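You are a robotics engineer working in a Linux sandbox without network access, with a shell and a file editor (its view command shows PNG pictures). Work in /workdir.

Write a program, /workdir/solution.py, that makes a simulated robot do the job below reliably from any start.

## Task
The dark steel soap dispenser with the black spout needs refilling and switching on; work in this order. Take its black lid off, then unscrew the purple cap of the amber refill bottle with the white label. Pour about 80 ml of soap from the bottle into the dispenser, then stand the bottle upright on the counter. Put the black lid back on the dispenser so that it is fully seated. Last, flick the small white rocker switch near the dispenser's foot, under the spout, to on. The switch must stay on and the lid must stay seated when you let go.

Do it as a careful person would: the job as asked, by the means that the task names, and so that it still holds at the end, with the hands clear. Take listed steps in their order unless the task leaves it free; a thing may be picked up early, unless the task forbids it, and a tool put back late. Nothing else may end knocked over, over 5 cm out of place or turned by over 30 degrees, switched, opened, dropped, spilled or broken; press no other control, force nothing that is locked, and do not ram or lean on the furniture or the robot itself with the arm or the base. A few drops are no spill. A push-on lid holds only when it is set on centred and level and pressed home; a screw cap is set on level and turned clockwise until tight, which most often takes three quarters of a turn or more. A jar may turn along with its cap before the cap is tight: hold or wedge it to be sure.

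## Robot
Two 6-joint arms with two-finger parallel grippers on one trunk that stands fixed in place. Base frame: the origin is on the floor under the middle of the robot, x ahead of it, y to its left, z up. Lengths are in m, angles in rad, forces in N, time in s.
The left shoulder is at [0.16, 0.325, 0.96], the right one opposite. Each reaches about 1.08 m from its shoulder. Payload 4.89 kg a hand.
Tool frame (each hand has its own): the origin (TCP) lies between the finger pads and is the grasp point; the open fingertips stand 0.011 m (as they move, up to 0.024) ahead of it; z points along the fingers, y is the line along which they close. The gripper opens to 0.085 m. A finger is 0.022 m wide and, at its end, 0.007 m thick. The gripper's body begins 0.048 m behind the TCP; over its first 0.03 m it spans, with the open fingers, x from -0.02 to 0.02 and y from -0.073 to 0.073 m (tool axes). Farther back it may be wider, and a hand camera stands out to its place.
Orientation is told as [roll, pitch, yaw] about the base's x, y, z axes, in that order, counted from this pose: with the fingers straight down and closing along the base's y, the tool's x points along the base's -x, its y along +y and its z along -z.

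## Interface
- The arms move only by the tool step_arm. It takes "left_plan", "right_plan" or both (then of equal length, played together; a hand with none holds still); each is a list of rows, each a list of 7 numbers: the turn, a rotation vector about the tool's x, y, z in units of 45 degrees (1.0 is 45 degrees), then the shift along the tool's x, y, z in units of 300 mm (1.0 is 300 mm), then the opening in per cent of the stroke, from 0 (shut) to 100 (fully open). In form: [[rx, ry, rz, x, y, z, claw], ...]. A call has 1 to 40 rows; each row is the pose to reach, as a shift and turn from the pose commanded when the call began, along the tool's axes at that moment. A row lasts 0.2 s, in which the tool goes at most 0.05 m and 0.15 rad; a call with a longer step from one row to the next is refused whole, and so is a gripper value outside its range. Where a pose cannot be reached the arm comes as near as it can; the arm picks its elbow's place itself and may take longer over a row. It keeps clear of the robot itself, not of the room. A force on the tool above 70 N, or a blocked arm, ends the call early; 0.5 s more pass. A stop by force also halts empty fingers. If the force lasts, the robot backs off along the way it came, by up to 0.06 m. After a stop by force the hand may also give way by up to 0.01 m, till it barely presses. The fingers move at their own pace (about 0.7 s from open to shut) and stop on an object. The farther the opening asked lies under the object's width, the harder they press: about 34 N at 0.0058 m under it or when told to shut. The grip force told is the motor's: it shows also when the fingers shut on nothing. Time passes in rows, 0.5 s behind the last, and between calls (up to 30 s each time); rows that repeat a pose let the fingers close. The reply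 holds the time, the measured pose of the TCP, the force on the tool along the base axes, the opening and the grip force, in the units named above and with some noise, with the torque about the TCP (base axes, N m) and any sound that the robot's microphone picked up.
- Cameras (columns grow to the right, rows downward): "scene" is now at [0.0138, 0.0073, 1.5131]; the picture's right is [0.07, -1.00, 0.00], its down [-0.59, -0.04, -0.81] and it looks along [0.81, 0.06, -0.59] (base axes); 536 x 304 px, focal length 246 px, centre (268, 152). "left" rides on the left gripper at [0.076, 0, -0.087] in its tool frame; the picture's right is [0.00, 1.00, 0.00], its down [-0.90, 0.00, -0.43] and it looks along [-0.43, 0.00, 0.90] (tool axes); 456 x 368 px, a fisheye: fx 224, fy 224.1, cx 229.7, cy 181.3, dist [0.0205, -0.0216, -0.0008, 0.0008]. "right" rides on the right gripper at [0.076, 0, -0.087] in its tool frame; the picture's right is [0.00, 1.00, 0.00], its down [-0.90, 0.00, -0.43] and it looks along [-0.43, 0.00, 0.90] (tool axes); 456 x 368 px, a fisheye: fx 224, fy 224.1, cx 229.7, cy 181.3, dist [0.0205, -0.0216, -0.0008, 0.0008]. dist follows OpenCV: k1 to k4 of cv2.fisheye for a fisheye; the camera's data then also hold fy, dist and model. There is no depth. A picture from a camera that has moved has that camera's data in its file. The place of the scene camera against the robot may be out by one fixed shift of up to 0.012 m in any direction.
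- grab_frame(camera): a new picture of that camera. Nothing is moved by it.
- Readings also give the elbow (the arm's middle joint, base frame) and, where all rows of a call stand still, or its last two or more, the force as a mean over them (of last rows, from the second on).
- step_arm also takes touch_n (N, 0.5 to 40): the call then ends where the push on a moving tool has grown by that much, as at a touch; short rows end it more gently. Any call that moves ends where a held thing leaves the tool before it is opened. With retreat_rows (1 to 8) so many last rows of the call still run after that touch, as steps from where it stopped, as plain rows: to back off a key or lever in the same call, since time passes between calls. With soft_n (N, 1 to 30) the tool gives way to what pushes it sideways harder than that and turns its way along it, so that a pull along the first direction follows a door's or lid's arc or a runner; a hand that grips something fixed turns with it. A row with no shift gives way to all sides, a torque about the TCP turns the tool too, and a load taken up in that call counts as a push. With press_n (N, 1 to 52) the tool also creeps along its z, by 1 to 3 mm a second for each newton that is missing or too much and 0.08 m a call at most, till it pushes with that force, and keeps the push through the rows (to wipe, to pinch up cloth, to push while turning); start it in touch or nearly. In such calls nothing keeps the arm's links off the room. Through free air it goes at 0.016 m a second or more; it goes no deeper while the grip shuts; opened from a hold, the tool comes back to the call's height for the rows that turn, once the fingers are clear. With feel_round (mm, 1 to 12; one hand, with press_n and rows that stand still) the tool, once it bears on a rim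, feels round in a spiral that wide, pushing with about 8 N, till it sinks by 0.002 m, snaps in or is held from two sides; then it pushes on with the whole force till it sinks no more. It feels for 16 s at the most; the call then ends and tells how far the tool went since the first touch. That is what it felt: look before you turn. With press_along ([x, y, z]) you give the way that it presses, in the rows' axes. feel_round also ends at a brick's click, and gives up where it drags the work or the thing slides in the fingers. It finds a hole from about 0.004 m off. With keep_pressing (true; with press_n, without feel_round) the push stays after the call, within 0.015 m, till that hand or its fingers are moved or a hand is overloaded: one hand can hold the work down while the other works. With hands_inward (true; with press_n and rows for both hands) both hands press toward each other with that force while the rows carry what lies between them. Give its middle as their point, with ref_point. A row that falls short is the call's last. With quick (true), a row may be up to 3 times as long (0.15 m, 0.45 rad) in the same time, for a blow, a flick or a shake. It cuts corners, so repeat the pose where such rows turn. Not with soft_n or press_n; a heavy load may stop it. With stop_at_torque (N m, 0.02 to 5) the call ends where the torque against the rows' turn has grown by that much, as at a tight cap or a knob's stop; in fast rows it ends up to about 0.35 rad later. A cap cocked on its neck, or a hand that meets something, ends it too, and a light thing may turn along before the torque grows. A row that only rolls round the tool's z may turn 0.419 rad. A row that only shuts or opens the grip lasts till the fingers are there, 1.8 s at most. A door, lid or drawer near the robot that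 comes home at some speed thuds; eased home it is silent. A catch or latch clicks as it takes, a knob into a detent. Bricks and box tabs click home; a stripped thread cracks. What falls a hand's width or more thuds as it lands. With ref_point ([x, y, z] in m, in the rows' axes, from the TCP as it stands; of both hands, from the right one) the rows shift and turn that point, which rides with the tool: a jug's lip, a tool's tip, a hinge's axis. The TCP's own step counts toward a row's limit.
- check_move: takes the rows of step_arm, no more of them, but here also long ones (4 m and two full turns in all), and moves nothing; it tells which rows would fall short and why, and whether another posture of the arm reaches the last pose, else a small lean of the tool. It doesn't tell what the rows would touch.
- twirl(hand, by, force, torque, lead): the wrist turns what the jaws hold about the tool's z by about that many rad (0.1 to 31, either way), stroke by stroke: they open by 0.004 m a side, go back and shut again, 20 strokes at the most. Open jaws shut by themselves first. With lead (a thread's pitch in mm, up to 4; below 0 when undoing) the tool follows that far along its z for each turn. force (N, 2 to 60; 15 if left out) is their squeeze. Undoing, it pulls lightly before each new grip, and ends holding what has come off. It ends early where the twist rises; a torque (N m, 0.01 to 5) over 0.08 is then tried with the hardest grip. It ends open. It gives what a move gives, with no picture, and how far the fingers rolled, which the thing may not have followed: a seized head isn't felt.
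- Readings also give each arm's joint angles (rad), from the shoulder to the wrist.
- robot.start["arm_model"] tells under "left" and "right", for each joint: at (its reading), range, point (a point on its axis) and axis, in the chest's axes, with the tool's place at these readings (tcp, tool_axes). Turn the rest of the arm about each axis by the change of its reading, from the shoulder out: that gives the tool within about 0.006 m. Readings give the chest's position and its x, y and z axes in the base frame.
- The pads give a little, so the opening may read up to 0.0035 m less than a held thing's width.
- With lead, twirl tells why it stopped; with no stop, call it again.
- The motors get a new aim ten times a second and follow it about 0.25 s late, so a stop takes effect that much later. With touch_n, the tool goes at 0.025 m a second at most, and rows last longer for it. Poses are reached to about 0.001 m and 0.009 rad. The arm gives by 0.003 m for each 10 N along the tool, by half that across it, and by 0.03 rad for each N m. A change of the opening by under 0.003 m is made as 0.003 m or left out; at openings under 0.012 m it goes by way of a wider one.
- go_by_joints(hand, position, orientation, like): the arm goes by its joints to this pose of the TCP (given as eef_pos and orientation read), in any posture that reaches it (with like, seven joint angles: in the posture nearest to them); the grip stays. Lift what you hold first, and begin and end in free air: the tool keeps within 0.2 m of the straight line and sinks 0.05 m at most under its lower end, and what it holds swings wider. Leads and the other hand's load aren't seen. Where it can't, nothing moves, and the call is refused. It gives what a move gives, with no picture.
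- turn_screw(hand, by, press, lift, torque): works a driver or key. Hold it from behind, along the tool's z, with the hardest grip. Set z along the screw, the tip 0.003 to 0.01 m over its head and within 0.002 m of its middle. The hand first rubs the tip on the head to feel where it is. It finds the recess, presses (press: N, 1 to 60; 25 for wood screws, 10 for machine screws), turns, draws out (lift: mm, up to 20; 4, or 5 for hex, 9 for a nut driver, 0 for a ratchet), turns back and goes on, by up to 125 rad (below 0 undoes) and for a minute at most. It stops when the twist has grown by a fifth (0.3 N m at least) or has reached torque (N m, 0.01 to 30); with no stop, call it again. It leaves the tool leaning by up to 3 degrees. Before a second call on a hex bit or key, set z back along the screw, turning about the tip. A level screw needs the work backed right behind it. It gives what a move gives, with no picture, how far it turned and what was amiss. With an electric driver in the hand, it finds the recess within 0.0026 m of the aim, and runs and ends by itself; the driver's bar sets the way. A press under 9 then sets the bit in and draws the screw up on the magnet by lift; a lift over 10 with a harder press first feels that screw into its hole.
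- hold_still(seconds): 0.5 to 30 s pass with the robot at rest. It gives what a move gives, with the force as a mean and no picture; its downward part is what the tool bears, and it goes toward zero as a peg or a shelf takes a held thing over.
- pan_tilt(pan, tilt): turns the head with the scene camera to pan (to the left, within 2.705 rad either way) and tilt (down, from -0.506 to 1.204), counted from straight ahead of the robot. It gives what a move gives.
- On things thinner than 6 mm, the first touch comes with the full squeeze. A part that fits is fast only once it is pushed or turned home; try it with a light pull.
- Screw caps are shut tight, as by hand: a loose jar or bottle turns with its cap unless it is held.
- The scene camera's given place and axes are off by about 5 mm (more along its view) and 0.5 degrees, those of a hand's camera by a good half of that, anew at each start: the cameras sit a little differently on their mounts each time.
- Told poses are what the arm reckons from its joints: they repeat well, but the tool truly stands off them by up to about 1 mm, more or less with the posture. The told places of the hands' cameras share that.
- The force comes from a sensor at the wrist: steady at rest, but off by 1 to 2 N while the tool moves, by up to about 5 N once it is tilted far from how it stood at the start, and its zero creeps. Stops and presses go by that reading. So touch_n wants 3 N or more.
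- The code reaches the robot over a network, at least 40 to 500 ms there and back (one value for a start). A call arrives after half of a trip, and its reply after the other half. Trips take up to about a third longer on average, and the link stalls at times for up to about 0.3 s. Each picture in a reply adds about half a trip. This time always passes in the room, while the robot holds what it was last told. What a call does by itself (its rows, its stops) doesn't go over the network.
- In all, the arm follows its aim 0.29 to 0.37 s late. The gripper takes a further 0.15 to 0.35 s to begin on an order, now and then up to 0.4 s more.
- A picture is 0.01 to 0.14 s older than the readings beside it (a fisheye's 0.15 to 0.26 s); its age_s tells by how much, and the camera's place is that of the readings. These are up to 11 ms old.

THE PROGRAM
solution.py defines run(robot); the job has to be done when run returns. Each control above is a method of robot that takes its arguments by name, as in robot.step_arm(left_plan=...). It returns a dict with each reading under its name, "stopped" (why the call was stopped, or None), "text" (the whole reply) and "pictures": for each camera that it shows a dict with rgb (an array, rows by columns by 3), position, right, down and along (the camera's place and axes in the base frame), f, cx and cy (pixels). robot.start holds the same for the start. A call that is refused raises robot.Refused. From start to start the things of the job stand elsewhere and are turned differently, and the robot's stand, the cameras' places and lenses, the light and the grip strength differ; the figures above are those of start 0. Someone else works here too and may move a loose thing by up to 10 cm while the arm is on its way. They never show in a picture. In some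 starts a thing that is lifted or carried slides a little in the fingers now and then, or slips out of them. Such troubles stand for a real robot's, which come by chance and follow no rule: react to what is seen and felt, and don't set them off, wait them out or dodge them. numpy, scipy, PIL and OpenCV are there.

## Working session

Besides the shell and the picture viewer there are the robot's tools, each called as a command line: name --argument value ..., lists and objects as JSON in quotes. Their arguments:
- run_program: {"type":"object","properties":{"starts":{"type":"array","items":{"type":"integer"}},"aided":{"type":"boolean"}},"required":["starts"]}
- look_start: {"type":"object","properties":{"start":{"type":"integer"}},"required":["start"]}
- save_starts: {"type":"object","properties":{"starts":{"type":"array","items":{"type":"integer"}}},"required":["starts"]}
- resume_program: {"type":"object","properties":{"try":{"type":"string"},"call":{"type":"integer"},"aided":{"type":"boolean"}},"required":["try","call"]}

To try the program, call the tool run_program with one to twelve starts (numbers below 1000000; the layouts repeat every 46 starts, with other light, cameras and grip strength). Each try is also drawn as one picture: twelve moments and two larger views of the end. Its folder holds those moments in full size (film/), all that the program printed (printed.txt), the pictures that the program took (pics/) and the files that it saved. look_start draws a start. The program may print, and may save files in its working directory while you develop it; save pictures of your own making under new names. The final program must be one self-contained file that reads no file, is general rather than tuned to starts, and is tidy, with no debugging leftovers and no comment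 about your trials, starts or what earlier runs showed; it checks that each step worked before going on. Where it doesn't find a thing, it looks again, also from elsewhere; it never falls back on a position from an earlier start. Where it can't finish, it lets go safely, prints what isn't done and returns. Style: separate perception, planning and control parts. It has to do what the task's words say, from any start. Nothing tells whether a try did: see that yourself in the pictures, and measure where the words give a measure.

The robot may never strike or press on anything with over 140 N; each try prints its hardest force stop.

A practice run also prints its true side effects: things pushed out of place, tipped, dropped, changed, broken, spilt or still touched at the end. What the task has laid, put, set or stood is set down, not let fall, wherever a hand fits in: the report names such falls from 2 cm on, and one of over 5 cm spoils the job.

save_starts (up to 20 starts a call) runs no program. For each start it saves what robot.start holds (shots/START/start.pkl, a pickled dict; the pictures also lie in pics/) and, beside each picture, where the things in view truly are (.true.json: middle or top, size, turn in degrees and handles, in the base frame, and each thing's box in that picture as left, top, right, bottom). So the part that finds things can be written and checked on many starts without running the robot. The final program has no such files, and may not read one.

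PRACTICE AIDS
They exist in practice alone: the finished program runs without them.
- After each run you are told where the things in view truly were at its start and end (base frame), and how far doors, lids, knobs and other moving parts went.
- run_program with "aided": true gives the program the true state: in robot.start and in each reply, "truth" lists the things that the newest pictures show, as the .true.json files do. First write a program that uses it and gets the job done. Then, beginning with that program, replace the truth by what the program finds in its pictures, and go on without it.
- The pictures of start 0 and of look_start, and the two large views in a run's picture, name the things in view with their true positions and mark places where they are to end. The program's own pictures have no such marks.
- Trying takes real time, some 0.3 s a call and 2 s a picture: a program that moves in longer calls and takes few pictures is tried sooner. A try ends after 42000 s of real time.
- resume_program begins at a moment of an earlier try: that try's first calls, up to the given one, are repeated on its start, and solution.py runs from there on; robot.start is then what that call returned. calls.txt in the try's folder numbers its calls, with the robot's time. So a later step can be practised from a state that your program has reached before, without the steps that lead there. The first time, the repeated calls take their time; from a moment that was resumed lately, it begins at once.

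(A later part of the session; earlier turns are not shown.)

View /workdir/v/m.png

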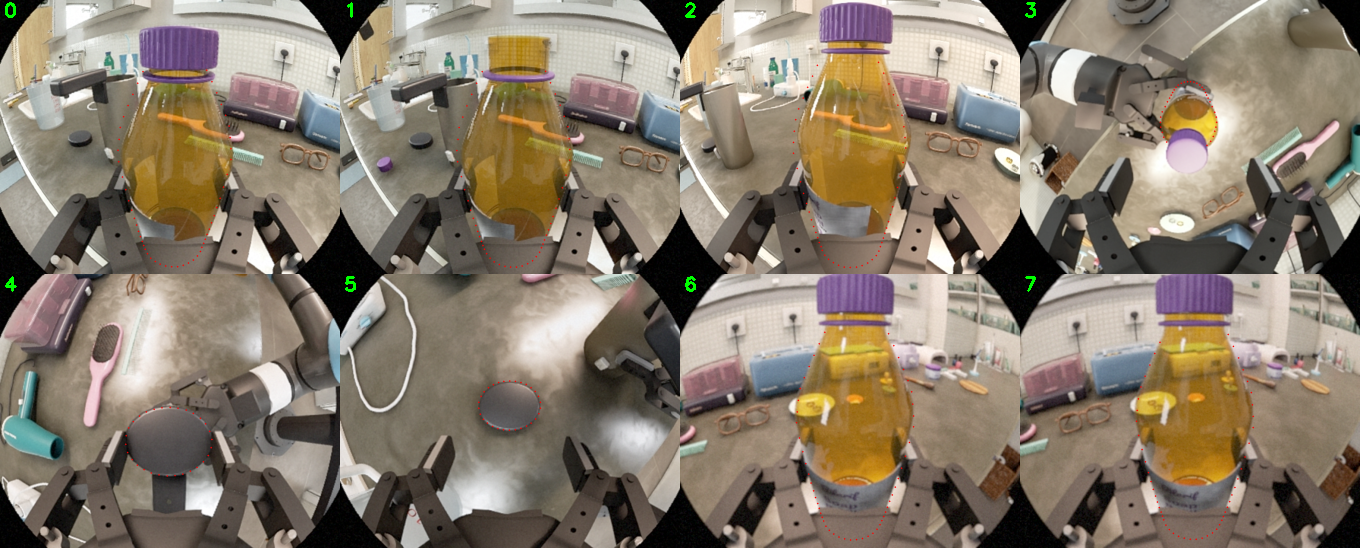

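```bash
cd /workdir/dev && ls && wc -l parts/* && cat parts/a_geometry.py parts/b_shapes.py parts/c_things.py
```

```text
base.py
build.sh
c1.py
calib.pkl
calib.py
dv.py
e1.py
e2.py
e3.py
e4.py
e5.py
e6.py
e7.py
e8.py
e9.py
ed.py
g1.py
kin.py
layouts.pkl
lg.sh
lib.py
lv.py
mont.py
p_cam.py
parts
resume.py
shift.pkl
wrap.py
x.py
   118 parts/a_geometry.py
   103 parts/b_shapes.py
    58 parts/c_things.py
   173 parts/d_views.py
   156 parts/e_finding.py
    35 parts/f_soap.py
   102 parts/g_counter.py
   251 parts/h_arms.py
   275 parts/i_plans.py
    80 parts/j_control.py
   260 parts/k_scene.py
   374 parts/l_job.py
  1985 total
"""Refill the soap dispenser and switch it on.

The right hand works from the side: it steadies the dispenser, pours, and flicks the switch.
The left hand works from above: it handles the lid and the cap, and holds or turns the dispenser.

Parts: geometry, perception (pictures to poses), planning (poses to collision-free motions),
control (motions to robot calls), and the job that ties them together.
"""

import contextlib
import itertools
import re
from dataclasses import dataclass, field, replace
from functools import cached_property

import cv2
import numpy as np
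from scipy import ndimage
from scipy.spatial import ConvexHull
from scipy.spatial.distance import cdist
from scipy.spatial.transform import Rotation

# ======================================================================================
# Geometry
# ======================================================================================

UP = np.array([0.0, 0.0, 1.0])
FINGERS_DOWN = np.diag([-1.0, 1.0, -1.0])
deg = np.radians


def unit(vectors):
    vectors = np.asarray(vectors, float)
    return vectors / (np.linalg.norm(vectors, axis=-1, keepdims=True) + 1e-15)


def wrap(angle):
    return (angle + np.pi) % (2 * np.pi) - np.pi


def heading(azimuth):
    return np.array([np.cos(azimuth), np.sin(azimuth), 0.0])


def azimuth_of(vector):
    return np.arctan2(vector[1], vector[0])


def turn(vector):
    """Rotation matrix of a rotation vector."""
    return cv2.Rodrigues(np.asarray(vector, float))[0]


def turn_vector(matrix):
    return Rotation.from_matrix(matrix).as_rotvec()


def axes_along(z, x):
    """Right-handed axes with the given z, and with x as near the given one as can be."""
    z = unit(z)
    x = unit(x - z * (z @ x))
    return np.column_stack([x, np.cross(z, x), z])


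@dataclass(frozen=True, eq=False)
class Pose:
    at: np.ndarray
    axes: np.ndarray = field(default_factory=lambda: np.eye(3))

    @staticmethod
    def standing(at, yaw=0.0):
        return Pose(np.asarray(at, float), turn(UP * yaw))

    @property
    def yaw(self):
        return azimuth_of(self.axes[:, 0])

    @property
    def lean(self):
        return np.arccos(np.clip(self.axes[2, 2], -1, 1))

    def point(self, local):
        return np.asarray(local, float) @ self.axes.T + self.at

    def local(self, points):
        return (np.asarray(points, float) - self.at) @ self.axes

    def __matmul__(self, other):
        return Pose(self.point(other.at), self.axes @ other.axes)

    def inverse(self):
        return Pose(-self.at @ self.axes, self.axes.T)

    def shifted(self, shift):
        return Pose(self.at + shift, self.axes)

    def raised(self, height):
        return self.shifted(UP * height)

    def backed(self, distance):
        return self.shifted(-distance * self.axes[:, 2])

    def turned(self, vector, about=None):
        about = self.at if about is None else about
        return Pose(about + turn(vector) @ (self.at - about), turn(vector) @ self.axes)

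    def gap_to(self, other):
        """Distance and angle to another pose."""
        cosine = (np.trace(self.axes.T @ other.axes) - 1) / 2
        return np.linalg.norm(other.at - self.at), np.arccos(np.clip(cosine, -1, 1))

    def line_to(self, goal, stride=0.04, swing=0.13):
        """Evenly spaced poses up to and including the goal."""
        rotation = turn_vector(self.axes.T @ goal.axes)
        count = max(1, int(np.ceil(max(np.linalg.norm(goal.at - self.at) / stride, np.linalg.norm(rotation) / swing))))
        return [Pose(self.at + (goal.at - self.at) * part, self.axes @ turn(rotation * part))
                for part in np.arange(1, count + 1) / count]


# ======================================================================================
# Perception: shapes
# ======================================================================================

class Solid:
    """The convex hull of some points, rounded outward. `shade` is +1 for a part that is darker
    than what lies round it, -1 for a brighter one, and 0 where it may be either."""

    def __init__(self, core, rounding, shade=0):
        self.core, self.rounding, self.shade = np.asarray(core, float), rounding, shade
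        planes = np.unique(ConvexHull(self.core).equations.round(5), axis=0)
        self.normals, self.offsets = planes[:, :3], planes[:, 3] - rounding

    @staticmethod
    def box(x, y, z, rounding, shade=0):
        spans = [(min(span) + rounding, max(span) - rounding) for span in (x, y, z)]
        return Solid(list(itertools.product(*spans)), rounding, shade)

    @staticmethod
    def drum(radii, z, rounding, shade=0, x=0.0):
        levels = (z[0] + rounding, z[1] - rounding)
        return Solid(np.vstack([ring(np.subtract(radii, rounding), level, x) for level in levels]), rounding, shade)

    def outline(self, eye, spacing):
        """Points on the silhouette as seen from `eye`, with their outward normals."""
        middle = self.core.mean(axis=0)
        seen = (self.core - eye) @ axes_along(middle - eye, np.array([0.48, 0.6, 0.64]))
        flat = 1000 * seen[:, :2] / np.maximum(seen[:, 2:], 1e-3)
        order = cv2.convexHull(flat.astype(np.float32), returnPoints=False).ravel()
        points, normals = trace(self.core[np.r_[order, order[0]]], eye, spacing, middle)
        return points + self.rounding * normals, normals

    def hides(self, eye, points):
        slope = (points - eye) @ self.normals.T
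        reach = -(self.normals @ eye + self.offsets) / np.where(np.abs(slope) < 1e-9, 1e-9, slope)
        enters = np.where(slope <= -1e-9, reach, 0).max(axis=1)
        leaves = np.where(slope > -1e-9, reach, 1).min(axis=1)
        return enters < np.minimum(leaves, 1)


class Crease:
    """A line on a thing's surface; `shade` compares its inner side with its outer one."""

    def __init__(self, corners, shade=0, closed=True):
        self.corners, self.shade = np.vstack([corners, corners[:1]]) if closed else np.array(corners), shade

    def outline(self, eye, spacing):
        return trace(self.corners, eye, spacing, self.corners.mean(axis=0))

    def hides(self, eye, points):
        return np.zeros(len(points), bool)


class Brow(Crease):
    """The edge of a glossy top face, which shows only above the wall that is turned to the eye."""

    def outline(self, eye, spacing):
        points, normals = super().outline(eye, spacing)
        shown = (unit(points - self.corners.mean(axis=0)) * unit(eye - points)).sum(axis=1) > 0.1
        return points[shown], normals[shown]


def ring(radii, z, x=0.0, count=48):
    angles = np.arange(count) * 2 * np.pi / count
    return np.column_stack([x + radii[0] * np.cos(angles), radii[-1] * np.sin(angles), np.full(count, z)])


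def trace(corners, eye, spacing, inside):
    """Samples along a line, evenly spaced as the eye sees it, and normals across the line of sight."""
    sides = np.diff(corners, axis=0)
    across = np.cross(unit(corners[:-1] + sides / 2 - eye), sides)
    ends = np.r_[0, np.cumsum(np.linalg.norm(across, axis=1) + 1e-12)]
    marks = np.arange(spacing / 2, ends[-1], spacing)
    index = np.searchsorted(ends, marks) - 1
    points = corners[index] + sides[index] * ((marks - ends[index]) / np.diff(ends)[index])[:, None]
    normals = unit(across[index])
    return points, normals * np.sign(((points - inside) * normals).sum(axis=1, keepdims=True))


@dataclass
class Shape:
    """The parts whose outlines are matched, and further ones that only hide them."""
    parts: list
    covers: list = field(default_factory=list)

    def edges(self, pose, eye, spacing=0.004):
        """Visible outline points, their outward normals (both in the base frame) and their shades.
        A dark part shows no edge in front of another dark one."""
        eye = pose.local(eye)
        found = []
        for part in self.parts:
            points, normals = part.outline(eye, spacing)
            probes = points + 0.0005 * normals + 0.002 * unit(eye - points)
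            shown = np.ones(len(points), bool)
            for other in self.parts + self.covers:
                if other is not part:
                    both_dark = part.shade > 0 and other.shade > 0 and isinstance(part, Solid)
                    shown &= ~other.hides(eye, eye + (probes - eye) * (10 if both_dark else 1))
            found.append(np.column_stack([points, normals, np.full(len(points), part.shade)])[shown])
        found = np.vstack(found)
        return pose.point(found[:, :3]), found[:, 3:6] @ pose.axes.T, found[:, 6]


# The dispenser's frame lies on the counter under the middle of its lid, with x along the spout.
BODY_X, BODY_RADIUS, RIM_HEIGHT = 0.003, 0.036, 0.150
LID_RADII, LID_HEIGHT = (0.028, 0.035), 0.014
SPOUT_END, SPOUT_TOP = 0.108, 0.172
SWITCH_X, SWITCH_Z = 0.045, 0.030
# The bottle's frame lies in the middle of its foot; its profile is given as (radius, height).
BOTTLE_PROFILE = ((0.0287, 0.0), (0.033, 0.005), (0.033, 0.133), (0.0287, 0.150), (0.021, 0.165), (0.0132, 0.180))
BOTTLE_RADIUS, MOUTH_HEIGHT = 0.033, 0.198
BOTTLE_FLOOR, ML_PER_METRE = 0.006, 3050.0
# How many millilitres stay in the bottle at a tilt, in degrees.
RETAINED = ((1, 125), (4, 121), (7, 118), (12, 115), (16, 112), (24, 108), (38, 104), (63, 100), (88, 96), (125, 90), (220, 85), (320, 80))
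CAP_RADIUS, CAP_BOTTOM, CAP_TOP = 0.017, 0.186, 0.2015


def lid_solid(bottom, shade):
    return Solid.drum(np.subtract(LID_RADII, 0.0003), (bottom + 0.0002, bottom + LID_HEIGHT - 0.0004), 0.0025, shade)


SPOUT = Solid.box((0.031, 0.1074), (-0.0166, 0.0166), (0.1526, 0.1715), 0.004, shade=1)
SWITCH = Solid.box((0.037, SWITCH_X), (-0.007, 0.007), (SWITCH_Z - 0.010, SWITCH_Z + 0.010), 0.001, shade=-1)
OPEN_DISPENSER = Shape(
    parts=[Solid.drum([0.0354], (0, 0.1495), 0.001, x=BODY_X), SPOUT, SWITCH,
           Solid.box((0.034, 0.041), (-0.0143, 0.0143), (0.118, 0.157), 0.001, shade=1),
           Crease(ring([0.0338], 0.1508, BODY_X), shade=1), Crease(ring([0.0363], 0.1508, BODY_X), shade=-1)],
    covers=[Solid.drum([0.0325], (0.148, 0.1494), 0.0, shade=1, x=BODY_X)])
CLOSED_DISPENSER = Shape(OPEN_DISPENSER.parts + [lid_solid(RIM_HEIGHT, shade=1)], OPEN_DISPENSER.covers)
COLUMN = Shape([Solid.drum([0.035], (0, 0.158), 0.002)])
LID = Shape([lid_solid(0.0, shade=0), Brow(ring(np.subtract(LID_RADII, 0.003), LID_HEIGHT), shade=-1)])

BOTTLE_BODY = Solid(np.vstack([ring([radius], z) for radius, z in BOTTLE_PROFILE]), 0.0)
COLLAR = Solid.drum([0.016], (0.179, 0.187), 0.001)
CAPPED_BOTTLE = Shape([BOTTLE_BODY, Solid.drum([CAP_RADIUS], (CAP_BOTTOM, CAP_TOP), 0.001)], [COLLAR])
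OPEN_BOTTLE = Shape([BOTTLE_BODY], [COLLAR])
CAP = Shape([Solid.drum([CAP_RADIUS], (0, CAP_TOP - CAP_BOTTOM), 0.001)])

WIDE_OPEN = 0.085
OPEN_FINGERS = Shape([crease for side in (-1, 1) for crease in (
    Crease([(0.0097, side * y, z) for y, z in ((0.0451, 0.0101), (0.0505, 0.0101), (0.0505, -0.0249), (0.0451, -0.0249))]),
    Crease([(x, side * 0.0429, z) for x, z in ((0.007, 0.0114), (-0.0109, 0.0114), (-0.0109, -0.02))], closed=False))])


def finger_reach(width):
    """How far the fingertips stand ahead of the TCP at an opening."""
    return 0.024 - 0.057 * (1 - np.sqrt(1 - np.clip((width / 2 - 0.005) / 0.057, -1, 1) ** 2))


def hand_solids(width):
    """Generous solids round the pads, the links and the palm, in the tool's frame."""
    tip, half = finger_reach(width), width / 2
    solids = [Solid.box((-0.03, 0.034), (-0.04, 0.04), (-0.10, -0.06), 0.002)]
    for side in (-1, 1):
        solids.append(Solid.box((-0.012, 0.012), (side * half, side * (half + 0.010)), (tip - 0.04, tip + 0.001), 0.001))
        links = [(half - 0.001, tip - 0.038), (half + 0.012, tip - 0.028), (half + 0.028, tip - 0.046),
                 (0.068, -0.08), (0.003, -0.08)]
        solids.append(Solid([(x, side * y, z) for x in (-0.018, 0.018) for y, z in links], 0.002))
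    return solids
```

```bash
cd /workdir/dev && cat parts/d_views.py parts/e_finding.py
```

```text
# ======================================================================================
# Perception: pictures and outline fitting
# ======================================================================================

VIVID = 2.5  # how much more a change of hue counts as an edge than one of brightness


def sample(image, pixels, mode=cv2.INTER_LINEAR):
    """Image values at pixel positions of any shape; zero outside the picture."""
    grid = np.asarray(pixels, np.float32).reshape(-1, 2)
    count = len(grid)
    grid = np.pad(grid, ((0, 256 - count % 256), (0, 0))).reshape(-1, 256, 2)
    values = cv2.remap(image, grid, None, mode).reshape(-1, *image.shape[2:])[:count]
    return values.reshape(np.shape(pixels)[:-1] + image.shape[2:])


class View:
    """One picture with its camera. A hand's view also knows the tool's pose and opening,
    and `mount`, the camera's offset from its told place in the tool's axes."""

    def __init__(self, picture, tool=None, width=None, mount=np.zeros(3)):
        self.rgb = np.asarray(picture["rgb"])
        self.tool, self.width = tool, width
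        self.axes = np.column_stack([picture["right"], picture["down"], picture["along"]])
        self.eye = np.array(picture["position"], float) + (tool.axes @ mount if tool else 0)
        self.focal = np.array([picture["f"], picture.get("fy", picture["f"])])
        self.centre = np.array([picture["cx"], picture["cy"]]) - 0.5
        self.bending = picture["dist"] if picture.get("model") == "fisheye" else None
        self.colour = cv2.GaussianBlur(self.rgb.astype(np.float32), (0, 0), 0.7)
        grey = self.colour.mean(axis=2, keepdims=True)
        self.vivid = grey + VIVID * (self.colour - grey)
        self.light = cv2.GaussianBlur(self.colour.mean(axis=2), (0, 0), 4) + 30
        self.usable = self.find_usable()

    def bend(self, angle):
        square = angle * angle
        k1, k2, k3, k4 = self.bending
        return angle * (1 + square * (k1 + square * (k2 + square * (k3 + square * k4))))

    def project(self, points):
        local = (np.asarray(points, float) - self.eye) @ self.axes
        if self.bending is None:
            return local[..., :2] / np.maximum(local[..., 2:], 1e-3) * self.focal + self.centre
        radial = np.hypot(local[..., :1], local[..., 1:2]) + 1e-12
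        angle = np.minimum(np.arctan2(radial, local[..., 2:]), 1.5)
        return local[..., :2] / radial * self.bend(angle) * self.focal + self.centre

    def rays(self, pixels):
        flat = (np.asarray(pixels, float) - self.centre) / self.focal
        if self.bending is None:
            return unit(np.concatenate([flat, np.ones_like(flat[..., :1])], axis=-1)) @ self.axes.T
        radial = np.linalg.norm(flat, axis=-1, keepdims=True) + 1e-12
        angle = radial.copy()
        for _ in range(6):
            angle += radial - self.bend(angle)
        return np.concatenate([flat / radial * np.sin(angle), np.cos(angle)], axis=-1) @ self.axes.T

    def find_usable(self):
        """Mask of the pixels inside the lens circle that the camera's own hand does not cover."""
        usable = np.zeros(self.rgb.shape[:2], np.uint8)
        usable[3:-3, 3:-3] = 1
        if self.tool is not None:
            rows, columns = np.indices(usable.shape)
            usable[np.hypot(columns - self.centre[0], rows - self.centre[1]) > 0.51 * usable.shape[1]] = 0
            for solid in hand_solids(self.width):
                self.blank(usable, solid, self.tool)
        return usable

    def blank(self, mask, solid, pose):
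        points, _ = solid.outline(pose.local(self.eye), 0.002)
        cv2.fillPoly(mask, [np.round(self.project(pose.point(points))).astype(np.int32)], 0)

    def blank_shape(self, mask, shape, pose):
        for part in shape.parts:
            if isinstance(part, Solid):
                self.blank(mask, part, pose)

    def blank_balls(self, balls):
        for *centre, radius in balls:
            offset = np.array(centre) - self.eye
            if offset @ self.axes[:, 2] > radius:
                rim = Pose(np.array(centre), axes_along(offset, self.axes[:, 0])).point(ring([radius], 0.0, count=16))
                cv2.fillPoly(self.usable, [np.round(self.project(rim)).astype(np.int32)], 0)

    def sees(self, pixels):
        return sample(self.usable, pixels, cv2.INTER_NEAREST) > 0

    @cached_property
    def edge_maps(self):
        """For eight directions, how much more edge runs across it near each pixel than round about."""
        smooth = cv2.GaussianBlur(self.vivid, (0, 0), 0.7)
        slope_x, slope_y = (cv2.Sobel(smooth, cv2.CV_32F, *order) / 8 for order in ((1, 0), (0, 1)))
        slopes = [np.linalg.norm(slope_x * np.cos(angle) + slope_y * np.sin(angle), axis=2) / self.light
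                  for angle in np.arange(8) * np.pi / 8]
        maps = []
        for index, slope in enumerate(slopes):
            clean = np.maximum(slope - 0.7 * slopes[index - 4], 0).astype(np.float32)
            edge = clean / (clean + 0.03)
            maps.append((cv2.GaussianBlur(edge, (0, 0), 1.0) - 0.7 * cv2.GaussianBlur(edge, (0, 0), 6)) * self.usable)
        return np.array(maps)

    def tint(self, plus, minus):
        """How far one colour channel exceeds another, against the brightness."""
        return (self.colour[..., plus] - self.colour[..., minus]) / (self.colour.sum(axis=2) + 40) * self.usable

    def across(self, points, normals):
        """Where outline points lie in the picture, their normals there, and pixels per metre across."""
        pixels = self.project(points)
        along = unit(self.project(points + 1e-4 * np.cross(normals, unit(points - self.eye))) - pixels)
        outward = np.stack([-along[:, 1], along[:, 0]], axis=-1)
        scale = ((self.project(points + 1e-4 * normals) - pixels) * outward).sum(axis=1) / 1e-4
        return pixels, outward * np.sign(scale)[:, None], np.abs(scale)

    def contrast(self, pixels, outward, shades, offsets):
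        """Edge strength at some offsets along each outward normal; the wrong shade counts less."""
        along = np.stack([-outward[:, 1], outward[:, 0]], axis=-1)[:, None]
        spots = pixels[:, None] + outward[:, None] * offsets[None, :, None]
        half = outward[:, None] / 2
        step = sum(sample(self.vivid, spots + along * k + half) - sample(self.vivid, spots + along * k - half)
                   for k in (-1.5, 0, 1.5)) / 3
        strength = np.linalg.norm(step, axis=-1) / (sample(self.light, pixels)[:, None] + 1)
        return strength * np.where(step.sum(axis=-1) * shades[:, None] < 0, 0.25, 1)

    def nearest_edges(self, pixels, outward, shades, reach):
        """Offset to the best edge within `reach` pixels of each point, and how clear it is (0 to 1)."""
        offsets = np.arange(-reach - 0.25, reach + 0.26, 0.25)
        strength = self.contrast(pixels, outward, shades, offsets)
        before, middle, after = strength[:, :-2], strength[:, 1:-1], strength[:, 2:]
        clarity = np.where((middle >= before) & (middle > after), middle ** 2 / (middle ** 2 + 0.07 ** 2), 0)
        best = (clarity * np.sqrt(np.sqrt(middle)) * np.exp(-0.5 * (offsets[1:-1] / reach) ** 2)).argmax(axis=1)
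        pick = np.arange(len(pixels)), best
        curve = np.minimum(before[pick] + after[pick] - 2 * middle[pick], -1e-6)
        return offsets[best + 1] + 0.125 * np.clip((before[pick] - after[pick]) / curve, -1, 1), clarity[pick]


@dataclass
class Match:
    pose: Pose
    score: float  # share of the visible outline that lies on clear edges
    shown: float  # share of the outline that the pictures show


def fit_outline(shape, views, guess, spread, reaches=(6, 4, 3, 2, 2), frame=np.eye(3), masked=True):
    """Moves a shape from `guess` onto the edges in the views. `spread` tells how far it may be off
    in shift and turn along the axes of `frame`."""
    pose, total = guess, np.zeros(6)
    stiffness = np.diag(1 / np.square(spread))
    for reach in reaches:
        rows, offsets, clarity, count = [], [], [], 0
        for view in views:
            points, normals, shades = shape.edges(pose, view.eye, 0.012 * np.linalg.norm(view.eye - pose.at))
            pixels, outward, scale = view.across(points, normals)
            keep = view.sees(pixels) | (not masked)
            count += len(keep)
            offset, clear = view.nearest_edges(pixels[keep], outward[keep], shades[keep], reach)
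            levers = np.hstack([normals @ frame, np.cross(points - pose.at, normals) @ frame])
            rows.append((scale[:, None] * levers)[keep])
            offsets.append(offset)
            clarity.append(clear)
        rows, offsets, clarity = np.vstack(rows), np.concatenate(offsets), np.concatenate(clarity)
        if len(rows) < 12:
            return Match(guess, 0.0, 0.0)
        step = np.zeros(6)
        for slack in (reach, reach / 2, reach / 3, reach / 4):
            weights = 0.5 * clarity / (1 + ((offsets - rows @ step) / slack) ** 2) ** 2
            step = np.linalg.solve(rows.T @ (weights[:, None] * rows) + stiffness,
                                   rows.T @ (weights * offsets) - stiffness @ total)
        total += step
        pose = pose.turned(frame @ step[3:]).shifted(frame @ step[:3])
    score = np.mean(clarity * np.exp(-0.5 * ((offsets - rows @ step) / 0.8) ** 2))
    return Match(pose, float(score), len(rows) / count)


# ======================================================================================
# Perception: finding the things
# ======================================================================================

RED, GREEN, BLUE = 0, 1, 2
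FIXED = 1e-5


def grid_round(middle, reach, step):
    """Places on a level square grid; `reach` is one half-width or one for each of x and y."""
    xs, ys = (np.arange(-round(half / step), round(half / step) + 1) * step for half in np.broadcast_to(reach, 2))
    return np.array([(x, y, 0.0) for x in xs for y in ys]) + middle


def measure_mount(view):
    """Offset of a hand camera from its told place, from how it sees its own open fingers."""
    points, normals, shades = OPEN_FINGERS.edges(view.tool, view.eye, 0.002)
    _, outward, _ = view.across(points, normals)
    shifts = np.array(list(itertools.product(np.arange(-0.008, 0.0081, 0.001), repeat=3)))
    pixels = view.project(points + (shifts @ view.tool.axes.T)[:, None])
    step = np.linalg.norm(sample(view.colour, pixels + outward) - sample(view.colour, pixels - outward), axis=-1)
    step /= sample(view.light, pixels) + 1
    best = shifts[np.argmax((step / (step + 0.3)).mean(axis=1) - 500 * (shifts ** 2).sum(axis=1))]
    match = fit_outline(OPEN_FINGERS, [view], view.tool @ Pose(best), [0.002] * 3 + [FIXED] * 3, (3, 2, 1.5), masked=False)
    return -view.tool.local(match.pose.at)


def outline_scores(shape, views, pose, shifts):
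    """How well the shape's outline meets edges when it stands at `pose` plus each small shift."""
    total = np.zeros(len(shifts))
    for view in views:
        points, normals, _ = shape.edges(pose, view.eye, 0.008)
        _, outward, _ = view.across(points, normals)
        direction = np.round(np.arctan2(outward[:, 1], outward[:, 0]) * 8 / np.pi).astype(int) % 8
        limit = np.array(view.usable.shape[::-1]) - 1
        pixels = np.clip(np.round(view.project(points + shifts[:, None])).astype(int), 0, limit)
        total += view.edge_maps[direction, pixels[..., 1], pixels[..., 0]].sum(axis=1) / max(len(points), 1)
    return total / len(views)


def peaks(places, scores, count, apart):
    """The best places, no two of them closer than `apart`."""
    scores, chosen = scores.copy(), []
    while len(chosen) < count and np.isfinite(scores.max()):
        chosen.append(places[np.argmax(scores)])
        scores[np.linalg.norm(places - chosen[-1], axis=1) < apart] = -np.inf
    return chosen


def scan_outline(shape, views, middle, reach, step, yaw=0.0):
    """Outline scores over a region, tile by tile."""
    shifts = grid_round(np.zeros(3), 5 * step, step)
    tiles = grid_round(middle, reach, 11 * step)
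    scores = [outline_scores(shape, views, Pose.standing(tile, yaw), shifts) for tile in tiles]
    return (tiles[:, None] + shifts).reshape(-1, 3), np.concatenate(scores)


def colourfulness(views, places, height):
    """Mean colour saturation seen at a height above each place."""
    maps = [cv2.blur(np.ptp(view.colour, axis=2) / (view.colour.sum(axis=2) + 40), (3, 3)) for view in views]
    return np.mean([sample(image, view.project(places + UP * height)) for image, view in zip(maps, views)], axis=0)


def off_bare(counter, places):
    """Which places were not bare counter when it was mapped."""
    return counter.room_at(places) <= 0 if counter else np.zeros(len(places), bool)


def standing_spread(shift, height, yaw):
    return [shift, shift, height, FIXED, FIXED, yaw]


def search_dispenser(shape, views, middle, reach, counter=None):
    """Looks for a colourless column on the counter, then for the spout round it."""
    step = min(0.006, 0.015 * min(np.linalg.norm(view.eye - middle) for view in views))
    places, scores = scan_outline(COLUMN, views, middle, reach, step)
    scores -= 0.05 * off_bare(counter, places)
    scores -= np.maximum(sum(colourfulness(views, places, height) for height in (0.04, 0.1, 0.14)) / 3 - 0.12, 0)
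    shifts = grid_round(np.zeros(3), 0.009, 0.003)
    guesses = []
    for place in peaks(places, scores, 5, 0.025):
        poses = [Pose.standing(place, yaw) for yaw in deg(np.arange(0, 360, 8))]
        table = np.array([outline_scores(shape, views, pose, shifts) for pose in poses])
        which, shift = np.unravel_index(table.argmax(), table.shape)
        guesses.append(poses[which].shifted(shifts[shift]))
    matches = [fit_outline(shape, views, guess, standing_spread(0.01, 0.002, 0.2), (4, 3, 2, 2)) for guess in guesses]
    return max(matches, key=lambda match: match.score)


def bluishness(views, places):
    """How much bluer a lid-sized patch at each place is than the counter all round it."""
    total = np.zeros(len(places))
    for view in views:
        blue = cv2.blur(view.tint(BLUE, GREEN), (3, 3))
        inside, outside = (sample(blue, view.project(places[:, None] + ring([radius], z, count=8))) for radius, z in ((0.019, LID_HEIGHT), (0.05, 0.0)))
        shown = view.sees(view.project(places + UP * LID_HEIGHT))
        total += shown * np.clip(np.percentile(inside, 20, axis=1) - np.percentile(outside, 70, axis=1), -0.02, 0.03)
    return total / len(views)


def search_lid(shape, views, middle, reach, counter):
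    """Looks for a bluish patch on the counter, then for the lid's oval outline there."""
    places = grid_round(middle, reach, 0.006)
    scores = bluishness(views, places) - 0.02 * off_bare(counter, places)
    guesses = [Pose.standing(place, yaw) for place in peaks(places, scores, 4, 0.03) for yaw in deg([0, 60, 120])]
    matches = [fit_outline(shape, views, guess, standing_spread(0.008, 0.001, 0.5), (9, 6, 4, 3, 2, 2)) for guess in guesses]
    return max(matches, key=lambda match: match.score * np.sqrt(match.shown) * (bluishness(views, match.pose.at[None])[0] > 0))


def bottle_scores(views, places, capped):
    """How much each place looks like an amber column with a purple top."""
    total = np.zeros(len(places))
    for view in views:
        amber = cv2.blur(np.clip((np.minimum(view.tint(RED, BLUE), 1.6 * view.tint(GREEN, BLUE)) - 0.12) / 0.15, 0, 1), (3, 3))
        aside = unit(np.cross(places - view.eye, UP))

        def seen(image, offset, height):
            return sample(image, view.project(places + aside * offset + UP * height))

        inside = [(0, 0.012), (0, 0.168), (-0.022, 0.14), (0.022, 0.14), (-0.024, 0.07), (0.024, 0.07), (0, 0.125)]
        total += np.mean([seen(amber, *spot) for spot in inside], axis=0)
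        total -= np.mean([seen(amber, offset, 0.14) for offset in (-0.045, 0.045)], axis=0) / 2
        if capped:
            total += seen(purple_map(view), 0, 0.193) / 2
    return total / len(views)


def purple_map(view):
    return cv2.blur(np.clip((np.minimum(view.tint(BLUE, GREEN), 2 * view.tint(RED, GREEN)) - 0.03) / 0.08, 0, 1), (3, 3))


def is_capped(view, bottle):
    return sample(purple_map(view), view.project(bottle.point(ring([0.008], CAP_TOP - 0.004, count=8)))).mean() > 0.5


def search_cap(shape, views, middle, reach, counter):
    """Looks for a purple spot on the bare counter."""
    places = grid_round(middle, reach, 0.005)
    scores = np.mean([sample(purple_map(view), view.project(places + UP * 0.008)) for view in views], axis=0) - off_bare(counter, places)
    if scores.max() < 0.3:
        return Match(Pose(middle), 0.0, 0.0)
    guess = Pose(places[(scores > 0.8 * scores.max()) & (np.linalg.norm(places - places[scores.argmax()], axis=1) < 0.03)].mean(axis=0))
    return fit_outline(shape, views, guess, standing_spread(0.006, 0.001, FIXED), (6, 4, 3, 2, 2))


def search_bottle(shape, views, middle, reach, counter=None, height_reach=0.0):
    """Looks for the bottle by its colours, also for the level it stands on if `height_reach` allows."""
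    for spread, step, rise in ((reach, 0.012, height_reach), (0.018, 0.003, min(height_reach, 0.012))):
        places = np.vstack([grid_round(middle + UP * z, spread, step) for z in np.arange(-rise, rise + 1e-6, step)])
        scores = bottle_scores(views, places, shape is CAPPED_BOTTLE) - 0.1 * off_bare(counter, places)
        middle = places[scores > scores.max() - 0.01].mean(axis=0) if step < 0.01 else places[scores.argmax()]
    if scores.max() < 0.35:
        return Match(Pose(middle), 0.0, 0.0)
    return fit_outline(shape, views, Pose(middle), standing_spread(0.01, 0.01 if height_reach else 0.001, FIXED), (9, 6, 4, 3, 2, 2))
```

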